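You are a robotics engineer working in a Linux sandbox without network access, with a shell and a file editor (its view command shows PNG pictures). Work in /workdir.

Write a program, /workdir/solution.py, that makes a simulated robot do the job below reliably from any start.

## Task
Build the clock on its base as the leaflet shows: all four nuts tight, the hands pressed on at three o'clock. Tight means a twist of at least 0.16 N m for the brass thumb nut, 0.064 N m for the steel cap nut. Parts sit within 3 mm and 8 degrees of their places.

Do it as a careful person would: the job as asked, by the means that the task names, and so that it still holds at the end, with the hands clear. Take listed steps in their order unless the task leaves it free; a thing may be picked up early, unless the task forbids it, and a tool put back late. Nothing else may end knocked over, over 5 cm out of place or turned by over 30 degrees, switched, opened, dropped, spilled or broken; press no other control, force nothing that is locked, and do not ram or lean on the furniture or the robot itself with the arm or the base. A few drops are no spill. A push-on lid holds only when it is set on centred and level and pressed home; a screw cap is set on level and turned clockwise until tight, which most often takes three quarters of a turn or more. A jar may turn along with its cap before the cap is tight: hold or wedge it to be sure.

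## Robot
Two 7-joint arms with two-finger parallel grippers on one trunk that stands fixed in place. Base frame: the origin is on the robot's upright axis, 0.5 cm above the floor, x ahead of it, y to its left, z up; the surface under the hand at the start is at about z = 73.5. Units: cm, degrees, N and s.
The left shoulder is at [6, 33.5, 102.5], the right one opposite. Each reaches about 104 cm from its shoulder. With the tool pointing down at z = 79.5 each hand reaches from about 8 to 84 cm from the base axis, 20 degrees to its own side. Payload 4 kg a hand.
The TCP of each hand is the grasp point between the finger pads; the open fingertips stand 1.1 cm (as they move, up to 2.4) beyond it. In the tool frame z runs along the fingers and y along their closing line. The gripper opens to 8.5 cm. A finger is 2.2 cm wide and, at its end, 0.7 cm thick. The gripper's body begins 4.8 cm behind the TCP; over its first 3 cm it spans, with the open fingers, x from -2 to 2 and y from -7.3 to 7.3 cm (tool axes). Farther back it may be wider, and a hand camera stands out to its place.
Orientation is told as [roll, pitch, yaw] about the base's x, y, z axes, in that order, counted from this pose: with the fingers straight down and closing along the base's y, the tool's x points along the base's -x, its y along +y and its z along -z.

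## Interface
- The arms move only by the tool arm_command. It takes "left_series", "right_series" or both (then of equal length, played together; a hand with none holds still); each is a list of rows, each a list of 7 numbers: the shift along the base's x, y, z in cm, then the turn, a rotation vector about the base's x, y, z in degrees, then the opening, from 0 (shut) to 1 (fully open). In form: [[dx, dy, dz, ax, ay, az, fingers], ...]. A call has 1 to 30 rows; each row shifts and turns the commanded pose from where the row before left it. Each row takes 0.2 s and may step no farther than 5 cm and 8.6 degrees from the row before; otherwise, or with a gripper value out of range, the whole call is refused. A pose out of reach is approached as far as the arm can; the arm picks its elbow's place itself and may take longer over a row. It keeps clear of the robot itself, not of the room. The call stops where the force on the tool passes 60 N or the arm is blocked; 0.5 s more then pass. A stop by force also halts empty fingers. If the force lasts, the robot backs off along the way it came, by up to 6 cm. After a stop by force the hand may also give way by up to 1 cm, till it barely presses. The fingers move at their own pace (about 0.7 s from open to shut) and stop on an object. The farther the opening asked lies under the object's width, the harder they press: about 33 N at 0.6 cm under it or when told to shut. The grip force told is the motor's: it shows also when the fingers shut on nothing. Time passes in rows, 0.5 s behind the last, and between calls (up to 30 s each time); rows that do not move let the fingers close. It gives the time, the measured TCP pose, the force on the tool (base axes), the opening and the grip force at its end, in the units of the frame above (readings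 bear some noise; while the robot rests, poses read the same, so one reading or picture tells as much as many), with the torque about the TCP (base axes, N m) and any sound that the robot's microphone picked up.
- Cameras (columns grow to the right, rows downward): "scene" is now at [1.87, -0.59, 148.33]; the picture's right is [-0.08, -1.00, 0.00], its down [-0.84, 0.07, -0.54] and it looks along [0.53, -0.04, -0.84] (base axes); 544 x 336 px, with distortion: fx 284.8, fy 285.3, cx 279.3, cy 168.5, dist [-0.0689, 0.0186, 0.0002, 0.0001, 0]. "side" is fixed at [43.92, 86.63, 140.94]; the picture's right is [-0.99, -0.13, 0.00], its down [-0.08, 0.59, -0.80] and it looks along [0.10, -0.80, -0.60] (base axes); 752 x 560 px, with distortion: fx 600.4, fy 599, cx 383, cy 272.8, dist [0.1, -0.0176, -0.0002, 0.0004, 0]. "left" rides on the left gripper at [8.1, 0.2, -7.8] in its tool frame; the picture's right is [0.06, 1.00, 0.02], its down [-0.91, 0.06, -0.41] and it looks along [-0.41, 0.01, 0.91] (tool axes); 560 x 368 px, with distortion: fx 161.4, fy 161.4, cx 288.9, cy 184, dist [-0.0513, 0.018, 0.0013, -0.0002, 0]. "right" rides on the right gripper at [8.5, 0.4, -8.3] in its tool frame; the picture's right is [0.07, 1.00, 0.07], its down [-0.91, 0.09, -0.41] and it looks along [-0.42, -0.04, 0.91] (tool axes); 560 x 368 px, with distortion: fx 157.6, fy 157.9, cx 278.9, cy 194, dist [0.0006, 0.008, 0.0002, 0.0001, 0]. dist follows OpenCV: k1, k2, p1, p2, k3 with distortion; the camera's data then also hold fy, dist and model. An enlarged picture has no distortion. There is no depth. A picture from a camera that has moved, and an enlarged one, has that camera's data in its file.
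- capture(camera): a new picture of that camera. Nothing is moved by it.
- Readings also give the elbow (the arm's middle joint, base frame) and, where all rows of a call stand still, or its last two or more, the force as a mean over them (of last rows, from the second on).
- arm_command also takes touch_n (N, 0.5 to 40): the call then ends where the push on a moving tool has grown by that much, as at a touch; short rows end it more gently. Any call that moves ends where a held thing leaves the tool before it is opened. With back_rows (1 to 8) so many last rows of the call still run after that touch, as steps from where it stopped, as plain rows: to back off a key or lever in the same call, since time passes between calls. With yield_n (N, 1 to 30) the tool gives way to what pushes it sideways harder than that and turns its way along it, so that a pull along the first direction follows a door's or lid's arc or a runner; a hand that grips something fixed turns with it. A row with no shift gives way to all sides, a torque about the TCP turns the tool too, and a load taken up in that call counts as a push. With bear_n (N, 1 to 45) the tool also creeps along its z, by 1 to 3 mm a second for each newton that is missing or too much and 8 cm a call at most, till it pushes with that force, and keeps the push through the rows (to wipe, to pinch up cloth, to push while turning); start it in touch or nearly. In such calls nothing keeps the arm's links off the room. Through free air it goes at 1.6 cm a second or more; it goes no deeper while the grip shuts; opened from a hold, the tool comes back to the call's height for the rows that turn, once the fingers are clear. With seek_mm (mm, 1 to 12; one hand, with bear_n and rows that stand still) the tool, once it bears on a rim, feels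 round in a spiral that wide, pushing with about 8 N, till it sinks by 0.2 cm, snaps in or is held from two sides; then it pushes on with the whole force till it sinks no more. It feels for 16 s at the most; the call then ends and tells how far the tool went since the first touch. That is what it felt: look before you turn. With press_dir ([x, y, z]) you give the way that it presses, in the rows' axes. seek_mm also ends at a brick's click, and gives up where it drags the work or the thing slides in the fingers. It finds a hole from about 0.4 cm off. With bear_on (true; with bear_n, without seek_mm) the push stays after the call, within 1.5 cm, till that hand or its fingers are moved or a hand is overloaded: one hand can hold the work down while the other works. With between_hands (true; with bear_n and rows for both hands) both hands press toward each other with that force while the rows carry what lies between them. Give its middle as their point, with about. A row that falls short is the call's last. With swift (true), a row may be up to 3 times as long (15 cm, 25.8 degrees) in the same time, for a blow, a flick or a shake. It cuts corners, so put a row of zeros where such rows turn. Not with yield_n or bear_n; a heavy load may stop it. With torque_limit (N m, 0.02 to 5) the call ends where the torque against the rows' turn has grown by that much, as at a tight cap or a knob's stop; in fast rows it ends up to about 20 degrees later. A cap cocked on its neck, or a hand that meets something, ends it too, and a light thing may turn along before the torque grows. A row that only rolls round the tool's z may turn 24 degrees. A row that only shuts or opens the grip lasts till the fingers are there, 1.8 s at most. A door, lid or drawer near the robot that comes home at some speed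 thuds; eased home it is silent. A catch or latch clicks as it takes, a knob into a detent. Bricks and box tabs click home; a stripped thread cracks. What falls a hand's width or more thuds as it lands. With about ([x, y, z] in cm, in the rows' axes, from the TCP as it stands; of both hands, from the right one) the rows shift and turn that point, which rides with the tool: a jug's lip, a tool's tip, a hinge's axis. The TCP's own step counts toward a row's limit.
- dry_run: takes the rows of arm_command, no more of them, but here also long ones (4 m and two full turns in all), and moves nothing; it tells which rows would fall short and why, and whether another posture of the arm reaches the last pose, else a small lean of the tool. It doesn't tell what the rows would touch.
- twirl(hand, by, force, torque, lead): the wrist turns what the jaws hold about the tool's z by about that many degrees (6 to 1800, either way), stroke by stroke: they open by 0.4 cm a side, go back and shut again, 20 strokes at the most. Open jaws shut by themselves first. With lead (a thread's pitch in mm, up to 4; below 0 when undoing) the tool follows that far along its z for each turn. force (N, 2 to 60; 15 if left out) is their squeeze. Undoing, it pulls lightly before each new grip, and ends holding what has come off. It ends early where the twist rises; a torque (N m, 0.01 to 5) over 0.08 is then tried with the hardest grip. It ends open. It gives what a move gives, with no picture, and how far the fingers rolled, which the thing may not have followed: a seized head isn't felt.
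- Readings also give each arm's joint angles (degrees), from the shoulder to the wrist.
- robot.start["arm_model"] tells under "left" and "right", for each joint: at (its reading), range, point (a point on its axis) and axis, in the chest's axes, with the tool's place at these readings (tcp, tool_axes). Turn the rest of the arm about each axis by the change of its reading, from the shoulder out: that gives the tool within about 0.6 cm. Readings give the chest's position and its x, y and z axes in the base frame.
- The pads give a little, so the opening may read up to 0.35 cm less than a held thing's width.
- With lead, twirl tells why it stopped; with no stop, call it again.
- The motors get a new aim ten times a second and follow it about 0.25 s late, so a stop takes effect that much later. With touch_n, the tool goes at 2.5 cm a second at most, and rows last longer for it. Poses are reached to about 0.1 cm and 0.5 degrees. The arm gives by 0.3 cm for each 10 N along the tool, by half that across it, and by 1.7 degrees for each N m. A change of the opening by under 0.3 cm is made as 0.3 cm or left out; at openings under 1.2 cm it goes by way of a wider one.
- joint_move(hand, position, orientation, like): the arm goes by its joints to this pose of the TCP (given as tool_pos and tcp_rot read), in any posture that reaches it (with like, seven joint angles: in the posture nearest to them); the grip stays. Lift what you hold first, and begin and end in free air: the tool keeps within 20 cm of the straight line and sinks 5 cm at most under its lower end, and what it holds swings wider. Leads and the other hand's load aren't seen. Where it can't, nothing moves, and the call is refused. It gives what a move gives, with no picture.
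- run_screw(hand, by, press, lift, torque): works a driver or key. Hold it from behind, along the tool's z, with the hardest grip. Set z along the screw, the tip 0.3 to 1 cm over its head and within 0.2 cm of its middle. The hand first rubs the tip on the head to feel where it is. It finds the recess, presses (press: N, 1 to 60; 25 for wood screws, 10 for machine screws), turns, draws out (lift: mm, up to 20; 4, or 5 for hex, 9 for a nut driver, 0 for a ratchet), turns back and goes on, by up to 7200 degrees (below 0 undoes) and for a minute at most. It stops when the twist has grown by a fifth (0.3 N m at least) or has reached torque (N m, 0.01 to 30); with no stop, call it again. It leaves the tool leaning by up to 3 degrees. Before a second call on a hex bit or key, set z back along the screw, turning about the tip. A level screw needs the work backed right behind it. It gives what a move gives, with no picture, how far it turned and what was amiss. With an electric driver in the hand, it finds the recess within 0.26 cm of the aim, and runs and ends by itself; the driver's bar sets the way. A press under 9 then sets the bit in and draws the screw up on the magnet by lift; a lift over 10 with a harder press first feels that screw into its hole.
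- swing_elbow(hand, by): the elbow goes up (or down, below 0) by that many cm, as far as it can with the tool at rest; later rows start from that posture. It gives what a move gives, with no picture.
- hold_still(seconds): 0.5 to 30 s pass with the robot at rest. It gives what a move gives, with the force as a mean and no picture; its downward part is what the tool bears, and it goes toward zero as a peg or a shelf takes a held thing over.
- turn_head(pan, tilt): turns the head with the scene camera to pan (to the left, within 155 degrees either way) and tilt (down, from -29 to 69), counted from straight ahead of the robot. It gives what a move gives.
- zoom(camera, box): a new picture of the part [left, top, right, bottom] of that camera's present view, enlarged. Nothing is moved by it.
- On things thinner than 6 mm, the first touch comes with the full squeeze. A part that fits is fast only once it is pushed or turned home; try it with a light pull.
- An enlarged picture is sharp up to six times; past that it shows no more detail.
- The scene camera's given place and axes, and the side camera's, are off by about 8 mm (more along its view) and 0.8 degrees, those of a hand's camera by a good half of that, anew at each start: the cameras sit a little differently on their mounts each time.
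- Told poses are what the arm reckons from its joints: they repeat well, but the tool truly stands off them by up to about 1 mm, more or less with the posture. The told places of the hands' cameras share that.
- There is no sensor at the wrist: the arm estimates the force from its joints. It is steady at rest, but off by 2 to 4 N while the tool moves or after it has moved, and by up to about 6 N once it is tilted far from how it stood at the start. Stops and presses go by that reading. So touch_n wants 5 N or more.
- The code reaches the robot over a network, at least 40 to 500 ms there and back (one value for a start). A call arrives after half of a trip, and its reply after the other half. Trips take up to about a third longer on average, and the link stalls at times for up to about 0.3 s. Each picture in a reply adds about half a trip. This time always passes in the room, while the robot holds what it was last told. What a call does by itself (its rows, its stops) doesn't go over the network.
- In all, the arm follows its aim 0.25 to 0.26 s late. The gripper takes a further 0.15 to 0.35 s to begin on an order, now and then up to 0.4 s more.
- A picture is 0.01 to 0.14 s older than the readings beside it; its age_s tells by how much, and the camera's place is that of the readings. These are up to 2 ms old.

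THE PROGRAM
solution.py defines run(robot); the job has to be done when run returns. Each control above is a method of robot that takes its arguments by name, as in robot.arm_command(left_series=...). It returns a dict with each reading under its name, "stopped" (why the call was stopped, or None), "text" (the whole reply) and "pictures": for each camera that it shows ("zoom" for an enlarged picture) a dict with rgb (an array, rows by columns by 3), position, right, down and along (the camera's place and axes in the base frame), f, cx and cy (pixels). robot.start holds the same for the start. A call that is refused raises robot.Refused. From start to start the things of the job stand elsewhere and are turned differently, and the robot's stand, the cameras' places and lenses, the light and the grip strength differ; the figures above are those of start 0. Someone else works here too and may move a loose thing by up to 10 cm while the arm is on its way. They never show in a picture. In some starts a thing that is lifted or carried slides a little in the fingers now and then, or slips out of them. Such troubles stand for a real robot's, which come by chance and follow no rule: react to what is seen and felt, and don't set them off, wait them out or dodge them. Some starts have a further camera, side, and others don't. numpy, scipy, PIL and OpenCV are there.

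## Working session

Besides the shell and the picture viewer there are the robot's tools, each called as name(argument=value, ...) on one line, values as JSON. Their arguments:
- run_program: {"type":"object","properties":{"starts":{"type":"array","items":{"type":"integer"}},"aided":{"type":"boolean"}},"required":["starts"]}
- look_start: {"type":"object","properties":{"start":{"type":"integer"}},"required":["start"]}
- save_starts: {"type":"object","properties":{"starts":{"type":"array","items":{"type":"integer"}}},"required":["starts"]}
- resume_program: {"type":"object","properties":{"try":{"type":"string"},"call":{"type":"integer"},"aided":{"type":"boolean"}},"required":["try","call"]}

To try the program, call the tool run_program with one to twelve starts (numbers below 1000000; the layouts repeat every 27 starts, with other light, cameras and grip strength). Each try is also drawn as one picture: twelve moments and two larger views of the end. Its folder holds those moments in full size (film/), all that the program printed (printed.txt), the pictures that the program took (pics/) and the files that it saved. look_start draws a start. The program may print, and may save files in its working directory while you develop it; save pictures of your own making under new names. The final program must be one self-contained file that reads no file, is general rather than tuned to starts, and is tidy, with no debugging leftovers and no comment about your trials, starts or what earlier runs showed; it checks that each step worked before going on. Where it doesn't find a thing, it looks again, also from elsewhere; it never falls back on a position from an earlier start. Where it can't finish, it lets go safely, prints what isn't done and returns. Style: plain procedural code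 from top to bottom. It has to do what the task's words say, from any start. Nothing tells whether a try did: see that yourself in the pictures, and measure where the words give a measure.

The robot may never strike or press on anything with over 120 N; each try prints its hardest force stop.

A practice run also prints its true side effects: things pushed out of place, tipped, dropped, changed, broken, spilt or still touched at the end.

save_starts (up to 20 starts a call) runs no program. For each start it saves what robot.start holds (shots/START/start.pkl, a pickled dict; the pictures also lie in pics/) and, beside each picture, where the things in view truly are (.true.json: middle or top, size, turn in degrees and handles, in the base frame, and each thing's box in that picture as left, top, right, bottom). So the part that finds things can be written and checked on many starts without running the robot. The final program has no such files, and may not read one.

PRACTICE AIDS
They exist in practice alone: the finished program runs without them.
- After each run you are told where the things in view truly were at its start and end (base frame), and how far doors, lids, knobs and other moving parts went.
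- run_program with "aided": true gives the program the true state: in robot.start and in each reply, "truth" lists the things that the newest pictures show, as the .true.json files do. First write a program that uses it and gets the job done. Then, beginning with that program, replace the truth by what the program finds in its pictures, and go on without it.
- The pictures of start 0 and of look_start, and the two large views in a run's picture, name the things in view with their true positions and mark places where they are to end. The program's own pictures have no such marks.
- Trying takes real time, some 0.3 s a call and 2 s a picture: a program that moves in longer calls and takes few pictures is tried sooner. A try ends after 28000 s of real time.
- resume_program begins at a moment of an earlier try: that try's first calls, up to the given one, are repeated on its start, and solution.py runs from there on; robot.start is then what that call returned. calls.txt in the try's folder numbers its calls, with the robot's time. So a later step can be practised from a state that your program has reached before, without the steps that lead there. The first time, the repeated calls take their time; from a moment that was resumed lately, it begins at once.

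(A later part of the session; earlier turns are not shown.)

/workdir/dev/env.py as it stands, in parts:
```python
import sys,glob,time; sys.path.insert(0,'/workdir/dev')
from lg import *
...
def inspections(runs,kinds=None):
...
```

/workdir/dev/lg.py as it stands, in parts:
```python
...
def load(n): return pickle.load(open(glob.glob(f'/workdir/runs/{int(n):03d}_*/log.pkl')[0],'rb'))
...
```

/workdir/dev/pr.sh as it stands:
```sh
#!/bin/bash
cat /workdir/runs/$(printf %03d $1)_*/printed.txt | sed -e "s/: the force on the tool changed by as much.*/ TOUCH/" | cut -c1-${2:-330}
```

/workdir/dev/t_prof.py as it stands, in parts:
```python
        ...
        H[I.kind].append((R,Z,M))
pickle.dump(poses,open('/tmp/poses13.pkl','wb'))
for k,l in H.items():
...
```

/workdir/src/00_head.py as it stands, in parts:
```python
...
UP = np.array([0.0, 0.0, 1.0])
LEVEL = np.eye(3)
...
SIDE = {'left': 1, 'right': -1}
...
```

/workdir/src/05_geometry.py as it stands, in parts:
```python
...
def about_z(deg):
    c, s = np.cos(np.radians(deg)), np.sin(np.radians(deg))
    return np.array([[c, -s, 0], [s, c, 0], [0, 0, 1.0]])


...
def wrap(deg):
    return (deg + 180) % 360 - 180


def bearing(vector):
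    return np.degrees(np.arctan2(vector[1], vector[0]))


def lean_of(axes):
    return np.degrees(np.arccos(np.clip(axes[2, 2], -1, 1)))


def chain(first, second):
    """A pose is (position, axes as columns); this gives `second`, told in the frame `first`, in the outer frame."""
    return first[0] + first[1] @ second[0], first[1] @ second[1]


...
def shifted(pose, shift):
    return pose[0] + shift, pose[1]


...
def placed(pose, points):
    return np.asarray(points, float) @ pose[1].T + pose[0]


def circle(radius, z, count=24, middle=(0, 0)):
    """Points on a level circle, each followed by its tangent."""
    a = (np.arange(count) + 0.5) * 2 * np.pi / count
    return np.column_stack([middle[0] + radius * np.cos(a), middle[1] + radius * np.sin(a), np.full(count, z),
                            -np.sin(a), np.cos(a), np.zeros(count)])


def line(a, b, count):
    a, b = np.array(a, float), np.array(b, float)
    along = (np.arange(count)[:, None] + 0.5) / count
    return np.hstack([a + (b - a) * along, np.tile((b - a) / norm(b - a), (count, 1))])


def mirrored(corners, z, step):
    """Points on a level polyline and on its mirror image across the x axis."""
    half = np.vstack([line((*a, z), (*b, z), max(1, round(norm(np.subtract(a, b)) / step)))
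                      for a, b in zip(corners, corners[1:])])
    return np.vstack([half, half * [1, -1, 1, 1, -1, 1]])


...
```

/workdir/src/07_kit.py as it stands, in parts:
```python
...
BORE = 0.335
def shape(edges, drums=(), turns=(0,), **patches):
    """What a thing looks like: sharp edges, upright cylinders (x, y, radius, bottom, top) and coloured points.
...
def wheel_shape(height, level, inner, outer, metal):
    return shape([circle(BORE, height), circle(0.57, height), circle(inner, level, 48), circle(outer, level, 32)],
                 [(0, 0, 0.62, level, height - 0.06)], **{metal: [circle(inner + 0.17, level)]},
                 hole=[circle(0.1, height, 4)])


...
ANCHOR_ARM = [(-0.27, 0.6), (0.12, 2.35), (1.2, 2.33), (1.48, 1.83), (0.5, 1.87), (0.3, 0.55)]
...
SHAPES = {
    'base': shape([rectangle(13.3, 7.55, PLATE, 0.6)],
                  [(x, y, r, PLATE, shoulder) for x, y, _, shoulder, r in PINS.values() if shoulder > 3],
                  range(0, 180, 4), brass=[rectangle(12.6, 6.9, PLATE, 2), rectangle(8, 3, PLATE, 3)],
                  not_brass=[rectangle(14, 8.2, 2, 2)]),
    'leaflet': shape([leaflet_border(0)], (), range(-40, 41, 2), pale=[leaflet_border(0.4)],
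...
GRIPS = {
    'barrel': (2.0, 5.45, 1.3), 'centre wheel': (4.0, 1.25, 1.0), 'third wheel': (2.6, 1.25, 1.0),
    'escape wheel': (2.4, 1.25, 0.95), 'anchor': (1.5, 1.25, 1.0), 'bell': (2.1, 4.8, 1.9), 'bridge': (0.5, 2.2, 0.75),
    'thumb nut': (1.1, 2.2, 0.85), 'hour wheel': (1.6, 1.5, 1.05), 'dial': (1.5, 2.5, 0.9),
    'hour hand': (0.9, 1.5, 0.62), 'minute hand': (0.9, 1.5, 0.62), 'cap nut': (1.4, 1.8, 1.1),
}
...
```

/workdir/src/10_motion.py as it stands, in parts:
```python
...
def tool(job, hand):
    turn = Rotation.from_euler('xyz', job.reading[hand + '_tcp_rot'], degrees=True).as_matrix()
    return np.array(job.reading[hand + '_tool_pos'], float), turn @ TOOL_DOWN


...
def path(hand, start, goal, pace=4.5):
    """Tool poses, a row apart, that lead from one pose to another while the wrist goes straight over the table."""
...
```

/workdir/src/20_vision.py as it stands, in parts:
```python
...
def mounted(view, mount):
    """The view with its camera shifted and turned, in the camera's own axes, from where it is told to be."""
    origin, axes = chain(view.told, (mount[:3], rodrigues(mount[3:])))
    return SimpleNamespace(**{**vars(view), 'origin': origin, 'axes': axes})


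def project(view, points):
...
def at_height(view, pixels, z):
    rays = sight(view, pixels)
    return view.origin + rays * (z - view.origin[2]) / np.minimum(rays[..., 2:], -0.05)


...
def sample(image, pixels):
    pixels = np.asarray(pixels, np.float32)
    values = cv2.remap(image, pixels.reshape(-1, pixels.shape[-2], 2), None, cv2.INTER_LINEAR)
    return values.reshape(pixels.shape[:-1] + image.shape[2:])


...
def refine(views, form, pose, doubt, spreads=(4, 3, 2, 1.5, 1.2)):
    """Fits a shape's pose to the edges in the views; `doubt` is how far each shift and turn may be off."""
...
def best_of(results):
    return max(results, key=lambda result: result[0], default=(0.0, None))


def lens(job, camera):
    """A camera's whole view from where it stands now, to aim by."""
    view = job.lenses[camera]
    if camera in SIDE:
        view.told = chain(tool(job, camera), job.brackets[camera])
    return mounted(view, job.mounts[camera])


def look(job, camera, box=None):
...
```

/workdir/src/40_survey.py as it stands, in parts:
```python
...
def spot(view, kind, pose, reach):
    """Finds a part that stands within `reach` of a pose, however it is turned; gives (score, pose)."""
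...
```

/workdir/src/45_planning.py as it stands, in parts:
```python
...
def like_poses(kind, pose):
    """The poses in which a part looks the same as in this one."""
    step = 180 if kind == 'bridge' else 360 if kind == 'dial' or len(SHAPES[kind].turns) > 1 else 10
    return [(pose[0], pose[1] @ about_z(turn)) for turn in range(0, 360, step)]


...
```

View /tmp/a.png

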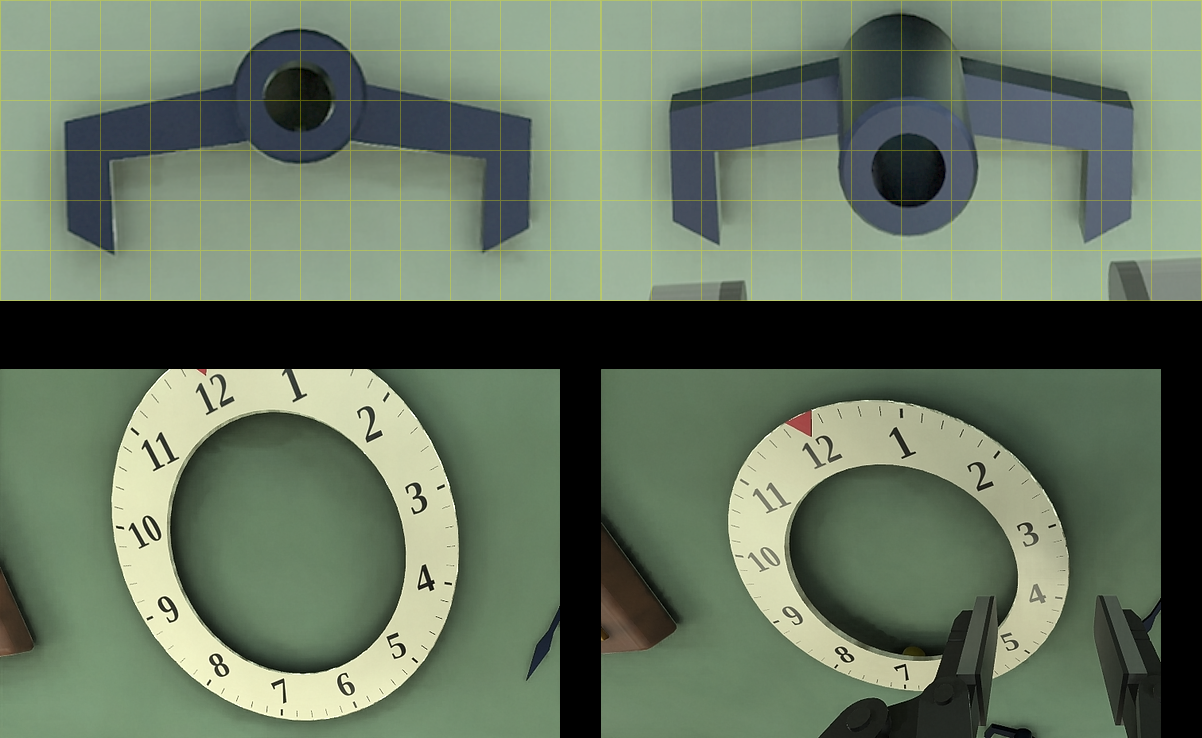

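```bash
cd /workdir && cat > dev/ed.py <<'E'
def sub(f,*pairs):
    f='/workdir/'+(f if '/' in f else __import__('glob').glob('src/'+f+'*',root_dir='/workdir')[0]); s=open(f).read()
    for a,b in zip(pairs[::2],pairs[1::2]):
        if isinstance(a,tuple):
            i=s.index(a[0]); j=s.index(a[1],i+1) if a[1] else len(s); s=s[:i]+b+s[j:]
        else:
            assert s.count(a)==1,(f,s.count(a),a); s=s.replace(a,b)
    open(f,'w').write(s)
E
python3 - <<'E'
import sys; sys.path.insert(0,'/workdir/dev')
from ed import sub
sub('07',('def wheel_shape','def leaflet_border'),'''def wheel_shape(height, level, inner, metal):
    edges = [circle(BORE, height, 32), circle(0.62, height - 0.06, 32), circle(0.78, level + 0.13, 16),
             circle(inner, level, 64), circle(inner + 0.38, level, 23)]
    return shape(edges, [(0, 0, 0.62, level + 0.13, height - 0.06)], **{metal: [circle(inner + 0.18, level)]},
                 hole=[circle(0.1, height, 4)])


def hand_shape(neck, wide, half_width, tip):
    blade = [(0.8, 0.22), (neck, 0.15), (wide, half_width), (tip, 0)]
    inside = [circle(0.55, 0.9, 8), line((0.8, 0, 0.1), (tip - 0.4, 0, 0.1), 16),
              circle(0.6 * half_width, 0.1, 6, (wide + 0.1, 0))]
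    beside = [(1.8, 0.6), (neck, 0.55), (wide, half_width + 0.35), (tip + 0.6, 0.05)]
    return shape([circle(BORE, 0.9), circle(0.75, 0.85, 32), mirrored(blade, 0.15, 0.15)], [(0, 0, 0.75, 0, 0.85)],
                 range(0, 360, 4), black=inside, not_black=[mirrored(beside, 0.1, 0.3)])


''',
('ANCHOR_ARM =','\n'),'ANCHOR_ARM = [(-0.15, 0.66), (0.21, 2.34), (1.3, 2.32), (1.54, 1.86), (0.59, 1.9), (0.41, 0.52)]',
("    'barrel': shape(","                    black="),'''    'barrel': shape([circle(BORE, 2, 48), circle(2.27, 2), circle(2.39, 2), circle(2.63, 2, 32),
                     circle(2.71, 1.92, 32), circle(3.55, 0.35, 29), circle(3.85, 0.3, 29)],
                    [(0, 0, 2.71, 0.35, 1.92)], brass=[circle(1.2, 2), circle(2, 2)], hole=[circle(0.1, 2, 4)]),
    'centre wheel': wheel_shape(4.0, 2.6, 2.38, 'brass'),
    'third wheel': wheel_shape(2.6, 1.24, 1.97, 'copper'),
    'escape wheel': wheel_shape(2.4, 1.21, 1.29, 'steel'),
    'anchor': shape([circle(BORE, 1.5), circle(0.65, 1.45, 32), mirrored(ANCHOR_ARM, 0.3, 0.12)],
                    [(0, 0, 0.65, 0, 1.45)], range(0, 360, 6),
''',
("    'bell': shape(","\n"),"    'bell': shape([circle(0.35, 2.1, 48), circle(2.1, 1.55, 32), circle(2.4, 0.75, 32)], [(0, 0, 2.4, 0, 0.75)],",
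("    'hour wheel': shape(","    'dial'"),'''    'hour wheel': shape([circle(BORE, 1.6, 32), circle(0.7, 1.6), circle(0.75, 1.55), circle(1.56, 0.3, 47)],
                        [(0, 0, 0.75, 0.3, 1.55)], brass=[circle(1.25, 0.3)], hole=[circle(0.1, 1.6, 4)]),
''',"circle(0.89, 1.11)], [(0, 0, 0.88, 0, 1.11)]","circle(0.9, 1.11, 32)], [(0, 0, 0.9, 0, 1.11)]")
sub('40',('def by_red_mark','def spot'),'''def by_marks(view, pose, span):
    """The dial's pose, turned by up to `span` degrees to fit its hour ticks and the red mark on its y axis."""
    turns = np.arange(-span, span, 0.15)
    ticks = np.array([about_z(90 + 30 * hour) @ [r, 0, 1.5] for hour in range(12) for r in (7.38, 7.48, 7.58)])
    pixels = project(view, placed(pose, [ticks @ about_z(turn).T for turn in turns]))
    colour = sample(cv2.GaussianBlur(np.log(view.rgb.astype(np.float32) + 6), (0, 0), 1.0), pixels)
    seen = sample(cv2.erode(view.clear, np.ones((9, 9))), pixels) > 0.99
    dark = np.clip(np.median(colour[seen, 1]) - colour[..., 1], -0.2, 0.8) * seen
    red = (colour[..., 0] - colour[..., 1]) * seen
    score = dark[:, 3:].sum(1) / (seen[:, 3:].sum(1) + 1) + np.minimum(red[:, :3], 0.5).mean(1)
    return pose[0], pose[1] @ about_z(turns[score.argmax()])


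''',('''    if kind == 'dial':
        pose = by_red''','def apart'),'''    _, pose = refine([view], form, pose, [0.1, 0.1, 1e-3, 1e-4, 1e-4, 0.04])
    return score, by_marks(view, pose, 180) if kind == 'dial' else pose


''')
sub('45','''for b in (-90, 90)
                  if not 40 < a % 180 < 80 and not 100 < a % 180 < 140]''','for b in (-90, 90)]')
sub('20',('def lens(','def look('),'''def lens(job, camera, pose=None):
    """A camera's whole view from where it stands now, or with the tool at a pose, to aim by."""
    view = job.lenses[camera]
    if camera in SIDE:
        view.told = chain(pose or tool(job, camera), job.brackets[camera])
    return mounted(view, job.mounts[camera])


def in_frame(view, points):
    pixels = project(view, points)
    return ((pixels > 4) & (pixels < view.size - 4)).all(1)


''',"np.flatnonzero(((pixels > 0) & (pixels < wide.size)).all(1))","np.flatnonzero(in_frame(wide, points))")
E
cat > /tmp/t.py <<'E'
import sys; sys.path.insert(0,'/workdir/dev')
from env import *
import collections
P=pickle.load(open('/tmp/poses13.pkl','rb')); O=collections.defaultdict(list)
for I in inspections(['13_56','13_59','13_64']):
    high,low=I.views; k=I.kind; form=SHAPES[k]; tz=73.25; t0=time.time()
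    s0,pose=spot(high,k,(np.r_[I.true[0][:2],tz+1.2*(k=='bridge')],LEVEL),.8)
    top=pose[0]+UP*GRIPS[k][0]
    R=[refine([high,low],form,shifted(pose,at_height(high,project(high,top),z)-top),[.2,.2,.3,.03,.03,.05],(6,4,3,2,1.5,1.2)) for z in tz+GRIPS[k][0]+np.arange(-.2,1.7,.2)]
    s,p=best_of(R); s2=best_of([r for r in R if norm(r[1][0]-p[0])>.12])[0]
    if k=='dial': p=by_marks(low,p,180)
    ref=P.get((I.run,I.n),I.true)
    O[k].append(f"{s0:.2f} {s:.2f}/{s2:.2f} {(p[0]-ref[0]).round(2)} L{lean_of(p[1]):.1f}"+(f" y{wrap(bearing(p[1][:,0])-bearing(I.true[1][:,0])):.1f}" if len(like_poses(k,p))<3 else ''))
for k,v in O.items(): print(k,' | '.join(v).replace('0.','.'))
print(time.time()-t0)
E
python3 /tmp/t.py
```

```text
barrel .52 .54/.41 [-.    .01 -.01] L.2 | .55 .59/.37 [-.01 -.01 -.02] L.5 | .54 .62/.40 [ .  . -.] L.2
centre wheel .62 .66/.60 [ .01  .   -.03] L.0 | .72 .73/.38 [ .01  .01 -.02] L.2 | .76 .74/.37 [ .01  .01 -.02] L.1
third wheel .77 .73/.54 [-.01 -.   -.02] L.2 | .63 .69/.43 [ .    .01 -.03] L.2 | .58 .64/.42 [-.02  .01 -.02] L.7
thumb nut .81 .59/.55 [ .02  .   -.04] L.5 | .84 .63/.40 [.   .   .01] L.3 | .83 .71/.44 [ .   -.04  .08] L.5 | .83 .75/.45 [-.02 -.01  .  ] L1.1 | .82 .74/.39 [-.02 -.   -.01] L.6 | .82 .76/.40 [-.    .    .01] L.5 | .82 .85/.47 [. . .] L.0 | .85 .82/.50 [-.01 -.01 -.  ] L.4 | .86 .85/.50 [-. -.  .] L.3
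escape wheel .62 .61/.45 [-.01  .01  .01] L.3 | .68 .66/.42 [ .01 -.01 -.01] L.3 | .66 .65/.44 [ .    .01 -.01] L.0
bridge .36 .85/.00 [ .02 -.   -.02] L.7 y.2 | .68 .90/.00 [ .01 -.11  .  ] L.3 y-.1 | .86 .90/.00 [-.06 -.05  .03] L.2 y-179.9
dial .82 .83/.33 [ .12 -.02 -.11] L.3 y.2 | .82 .81/.42 [-.03 -.17 -.06] L.3 y.7 | .68 .83/.46 [-.04 -.04 -.04] L.4 y.3
hour wheel .55 .53/.40 [ .   -.    .01] L.2 | .58 .54/.39 [-.01  .03 -.02] L1.4 | .50 .63/.37 [-.    .01 -.  ] L.4
minute hand .77 .71/.57 [ .01 -.02 -.  ] L.8 y-.0 | .78 .81/.55 [-.01 -.01 -.06] L1.0 y.1 | .72 .73/.50 [-.02 -.04  .02] L1.8 y.1
hour hand .78 .72/.44 [-.03  .01 -.03] L2.1 y-.8 | .79 .73/.64 [-.03 -.01 -.06] L1.7 y-.5 | .80 .77/.64 [-.   -.01 -.02] L1.1 y.1
anchor .77 .80/.47 [ .   -.   -.01] L.0 y.5 | .77 .77/.60 [-.   -.01  .03] L.4 y-.5 | .72 .71/.51 [ .01 -.01  .  ] L.5 y.3
bell .73 .65/.51 [-.   -.01 -.03] L.2 | .67 .67/.36 [-.02  .03  .09] L.3 | .78 .71/.48 [.04 .01 .02] L.8
cap nut .56 .67/.35 [-.02  .01 -.04] L.3 | .56 .66/.45 [-.01 -.01 -.05] L.5 | .46 .63/.31 [-.02 -.02 -.05] L.5
0.0975637435913086
```

```bash
cd /workdir && cat dev/e7.py dev/e8.py | cut -c1-260; bash dev/pr.sh 11 200 | tail -42
```

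```text
TZ=73.53; CORR['right']=np.array([0.202,0.498,-0.416,0,-0.002,-0.001])
def run(robot):
    G.robot=robot; G.r=robot.hold_still(seconds=.5); G.open={'left':1,'right':0}; h='right'; t=time.time()
    for i in range(13):
        r=cmd(h,[[0,0,-.1*20/360,0,0,-20,0]]*10,torque_limit=.25); extra(r); show(h,f'stroke{i}')
        if i>9 or r['stopped']: tr(h,'thumb','base')
        mv(h,op=3,still=0); cmd(h,[[0,0,0,0,0,20,3/8.5]]*int((160-angles(h)[2])/20+.5)); cmd(h,[[0]*7])
    print(time.time()-t); release(h,2.3)
    P=basept(PINS['B']); mv(h,[*P[:2],TZ+19],92,0); settle(h,np.r_[P[:2],84.65],92,0); t=time.time()
    G.r=robot.twirl(hand=h,by=1800,force=15,lead=1.0,torque=.22); extra(G.r); show(h,'twirl'); tr(h,'thumb','base'); print(time.time()-t)
    for tq in (.3,.45,.7):
        G.r=robot.twirl(hand=h,by=180,force=15,lead=1.0,torque=tq); extra(G.r); show(h,'twirl'); tr(h,'thumb','base')
TZ=73.53; CORR['right']=np.array([0.202,0.498,-0.416,0,-0.002,-0.001])
def run(robot):
    G.robot=robot; G.r=robot.hold_still(seconds=.5); G.open={'left':1,'right':0}; h='right'; t=time.time()
    release(h,2.3)
    P=basept(PINS['B']); th=30; mv(h,[*P[:2],TZ+19],80,th); L=np.array([-.6,0,2.42]); z=TZ+8.27+.45
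    for i in range(11):
        settle(h,np.r_[P[:2],z-i*.03],80,th,L=L,n=1); jaws(h,0); show(h,'grip')
        r=arc(h,P,-110,-.03,torque_limit=.25,**(dict(swift=True,step=16) if i in (2,3,4,5) else {})); show(h,f'stroke{i} {r["time"]}')
        if i>5 or r['stopped']: tr(h,'thumb')
        jaws(h,3); arc(h,P,80-angles(h)[2]+.01,swift=True,step=20)
    jaws(h,0)
    for i in range(3): arc(h,P,-25); show(h,'force'); tr(h,'thumb','base')
    release(h,2.3); print(time.time()-t)
    L=pick(h,np.array([28.2,-22.8,TZ+1.6]),rings(.34,.7),1.5,.9,60,tag='hw')
    Q,L=over(h,L,rings(.34,.7),'cen',1.6,60,tag='hw'); down(h,5,f=10); print('foot',foot(h,L,1.6)); release(h,1.5); tr(h,'hour')
    for c,yaw,off,psi,to,seat in (([66.0,-51.1],-35,2.13,-35,91.94,9.65),([33.9,-40.2],154,3.2,-26,1.94,10.55)):
        P=np.r_[c,TZ+.9]-yawm(yaw)@[off,0,0]
        L=pick(h,P,rings(.335,.72),1.5,.7,psi,tag='hand')
        Q,L=over(h,L,rings(.335,.72),'cen',.9,to,tag='hand'); 
        for f in (8,10,10,10): down(h,3.2 if f==8 else .6,f=f,step=.15); print('foot',foot(h,L,.9),seat); tr(h,'hand')
        look(h,Q,3,'hand_down'); shift(h,[0,0,.8],step=.1,touch_n=8); show(h,'pull'); tr(h,'hand')
        release(h,1.5); tr(h,'hand')
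    save()
["stopped in row 6 (right hand) TOUCH
pull [52.12, -5.04, 85.81] [0.0, 0.0, -87.8] F [-1.0, -0.9, -1.8] M [-0.17, -0.02, 0.1] op 1.48 32.5
   TRUE short hour hand [ 1.98  0.07 10.17] 92.0 0 [ 9.77 10.67]
released [52.11, -4.99, 92.54] [0.0, 0.0, -87.8] F [-1.8, -0.6, 0.5] M [-0.07, -0.3, -0.14] op 2.07 0.0
   TRUE short hour hand [ 1.98  0.07 10.17] 92.0 0 [ 9.77 10.67]
hand seen [ 0.042 -0.01  -0.047] 0.62
gripped [36.85, -41.63, 76.1] [-0.2, -0.1, 154.0] F [-1.9, 0.9, -0.6] M [-0.19, -0.2, 0.09] op 1.48 33.3
hand in hand [-0.072  0.07   1.746] [-0.072  0.07  -0.   ] 0.5
hand pin [-0.156 -0.096 -0.021] 0.73
hand in hand [-0.133  0.003  1.746] [-0.062 -0.067  0.   ] 0.68
   settle [-0.04  -0.039  0.006]
   settle [0.06  0.062 0.046]
   settle [-0.063 -0.008 -0.044]
   settle [-0.013 -0.048 -0.024]
over [52.21, -5.02, 88.91] [0.0, 0.0, -177.7] F [-1.8, -1.8, -0.9] M [0.04, -0.21, 0.0] op 1.48 32.8
["stopped in row 18 (right hand) TOUCH
down [52.17, -4.97, 86.85] [0.0, 0.0, -177.7] F [-1.2, -0.6, 0.6] M [-0.13, 0.01, 0.17] op 1.48 32.6
foot 10.674 10.55
   TRUE short hour hand [ 1.98  0.07 10.17] 92.0 0 [ 9.77 10.67]
   TRUE long minute hand [-0.21  3.35 11.27] 93.0 0 [10.77 11.77]
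['heard: snap', "stopped in row 4 (right hand) TOUCH
down [52.14, -4.98, 86.73] [-0.1, 0.0, -177.7] F [-1.3, -1.2, 0.4] M [-0.07, 0.0, 0.16] op 1.48 32.8
foot 10.554 10.55
   TRUE short hour hand [ 1.98  0.07 10.17] 92.0 0 [ 9.77 10.67]
   TRUE long minute hand [-0.21  3.35 11.07] 93.0 0 [10.67 11.57]
["stopped in row 4 (right hand) TOUCH
down [52.15, -4.99, 86.73] [-0.1, 0.0, -177.7] F [-1.4, -1.1, 0.2] M [-0.05, 0.04, 0.17] op 1.48 33.2
foot 10.554 10.55
   TRUE short hour hand [ 1.98  0.07 10.17] 92.0 0 [ 9.77 10.67]
   TRUE long minute hand [-0.21  3.35 11.07] 93.0 0 [10.67 11.57]
["stopped in row 4 (right hand) TOUCH
down [52.15, -4.99, 86.73] [-0.2, -0.1, -177.7] F [-1.4, -1.2, 0.7] M [0.02, 0.05, 0.16] op 1.48 33.3
foot 10.554 10.55
   TRUE short hour hand [ 1.98  0.07 10.17] 92.0 0 [ 9.77 10.67]
   TRUE long minute hand [-0.21  3.35 11.07] 93.0 0 [10.67 11.57]
["stopped in row 6 (right hand) TOUCH
pull [52.14, -4.99, 86.72] [-0.2, -0.1, -177.7] F [-3.1, -1.2, -1.4] M [0.01, 0.09, 0.17] op 1.48 32.7
   TRUE short hour hand [ 1.98  0.07 10.17] 92.0 0 [ 9.77 10.67]
   TRUE long minute hand [-0.21  3.35 11.07] 93.0 0 [10.67 11.57]
released [52.23, -5.05, 92.52] [0.4, 0.3, -177.7] F [-0.3, -0.4, 0.4] M [-0.07, 0.1, -0.14] op 2.07 0.0
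   TRUE short hour hand [ 1.98  0.07 10.17] 92.0 0 [ 9.77 10.67]
   TRUE long minute hand [-0.21  3.35 11.07] 93.0 0 [10.67 11.57]
```

```bash
cd /workdir && bash dev/pr.sh 11 170 | grep -v settle | head -48 | grep -v "TRUE brass thumb nut \[ *1" | tail -32;  bash dev/pr.sh 10 250 | grep -v "TRUE" | tail -18
```

```text
grip [52.3, -17.28, 84.47] [-0.6, 30.1, -100.5] F [-3.9, -0.6, 0.0] M [0.11, 0.14, 0.0] op 2.13 32.2
stroke4 352.7 [51.94, -16.45, 84.44] [0.5, 29.6, 149.7] F [-9.7, -5.3, 2.7] M [-0.14, 0.14, 0.1] op 2.13 32.6
grip [52.25, -17.34, 84.36] [-0.4, 29.8, -100.5] F [-3.9, -0.4, 0.2] M [0.24, 0.19, 0.15] op 2.13 32.5
stroke5 366.1 [51.92, -16.43, 84.32] [0.6, 29.1, 149.4] F [-11.3, -5.4, 4.3] M [0.11, 0.13, 0.16] op 2.13 33.0
grip [52.28, -17.23, 84.33] [-0.1, 29.8, -100.4] F [-5.8, 0.0, 1.1] M [0.25, 0.07, 0.04] op 2.13 32.9
stroke6 379.9 [52.05, -16.47, 84.3] [0.8, 29.1, 149.5] F [-12.5, -6.4, 4.9] M [0.28, 0.08, 0.12] op 2.13 32.7
   TRUE brass thumb nut [-11.92   0.24   8.67] -8.0 0 [8.07 9.17]
grip [52.32, -17.38, 84.24] [-0.4, 29.8, -100.4] F [-5.5, 0.3, 0.2] M [0.11, 0.08, -0.07] op 2.21 32.9
['stopped in row 8 (right hand): the torque grew by the amount asked; the commanded pose is now the measured one']
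stroke7 392.3 [52.02, -16.95, 84.27] [0.0, 29.7, -152.8] F [1.8, -0.1, -2.1] M [0.03, -0.06, 0.11] op 2.16 33.2
   TRUE brass thumb nut [-11.92   0.24   8.67] -38.0 0 [8.07 9.17]
grip [52.34, -17.3, 84.41] [-0.2, 29.9, -100.1] F [-3.0, 1.2, -1.8] M [0.07, 0.12, -0.04] op 2.21 33.2
['stopped in row 3 (right hand): the torque grew by the amount asked; the commanded pose is now the measured one']
stroke8 401.6 [52.3, -17.09, 84.39] [0.0, 30.2, -108.3] F [-1.5, 0.4, 1.1] M [0.12, 0.15, 0.23] op 2.16 32.6
   TRUE brass thumb nut [-11.92   0.24   8.67] -38.0 0 [8.07 9.17]
grip [52.33, -17.37, 84.38] [-0.8, 30.1, -100.6] F [-3.5, -1.7, 0.4] M [0.29, 0.16, -0.05] op 2.21 33.0
['stopped in row 3 (right hand): the torque grew by the amount asked; the commanded pose is now the measured one']
stroke9 410.3 [52.27, -17.16, 84.37] [0.1, 30.2, -109.1] F [-1.0, -1.0, 1.0] M [0.26, -0.03, 0.31] op 2.16 32.6
   TRUE brass thumb nut [-11.92   0.24   8.67] -38.0 0 [8.07 9.17]
grip [52.33, -17.32, 84.43] [-0.6, 30.3, -100.0] F [-3.3, -0.5, 0.0] M [0.22, 0.12, -0.14] op 2.21 32.5
['stopped in row 9 (right hand): the torque grew by the amount asked; the commanded pose is now the measured one']
stroke10 420.6 [52.5, -16.69, 84.45] [-0.5, 30.8, -155.3] F [-0.2, 2.5, 0.9] M [0.06, 0.01, -0.06] op 2.16 32.5
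   TRUE brass thumb nut [-11.92   0.24   8.67] -38.0 0 [8.07 9.17]
force [52.52, -16.56, 84.46] [-0.3, 30.6, -124.4] F [-1.0, 6.5, -1.5] M [-0.22, -0.08, 0.05] op 2.24 32.5
   TRUE clock base [-0.12  0.14  6.27] 91.0 0 [-0.03 12.57]
   TRUE brass thumb nut [-11.92   0.24   8.67] -38.0 0 [8.07 9.17]
['stopped in row 4 (right hand): the held thing left the tool; the commanded pose is now the measured one']
force [53.25, -16.35, 84.98] [0.0, 32.1, -150.1] F [-0.7, 0.9, 0.0] M [-0.31, 0.12, -0.1] op 0.0 23.7
   TRUE clock base [-0.12  0.14  6.27] 91.0 0 [-0.03 12.57]
   TRUE brass thumb nut [-11.92   0.24   8.67] -38.0 0 [8.07 9.17]
force [53.37, -16.57, 85.05] [0.0, 31.9, -175.0] F [2.1, -0.5, 1.1] M [-0.09, -0.02, 0.02] op 0.0 23.4
   TRUE clock base [-0.12  0.14  6.27] 91.0 0 [-0.03 12.57]
stroke12 [51.72, 6.97, 84.01] [-0.2, -0.1, -13.0] F [-1.2, -1.1, -0.6] M [-0.05, -0.03, 0.05] op 2.21 33.3
Traceback (most recent call last):
  File "solution.py", line 295, in run
    mv(h,op=3,still=0); cmd(h,[[0,0,0,0,0,20,3/8.5]]*int((160-angles(h)[2])/20+.5)); cmd(h,[[0]*7])
                        ~~~^^^^^^^^^^^^^^^^^^^^^^^^^^^^^^^^^^^^^^^^^^^^^^^^^^^^^^^^
  File "solution.py", line 14, in cmd
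    G.r=G.robot.arm_command(**{h+'_series':[[float(x) for x in r] for r in rows]},**k); return G.r
        ~~~~~~~~~~~~~~~~~~~^^^^^^^^^^^^^^^^^^^^^^^^^^^^^^^^^^^^^^^^^^^^^^^^^^^^^^^^^^^
Refused: the rows must be a list of 1 to 30 entries
```

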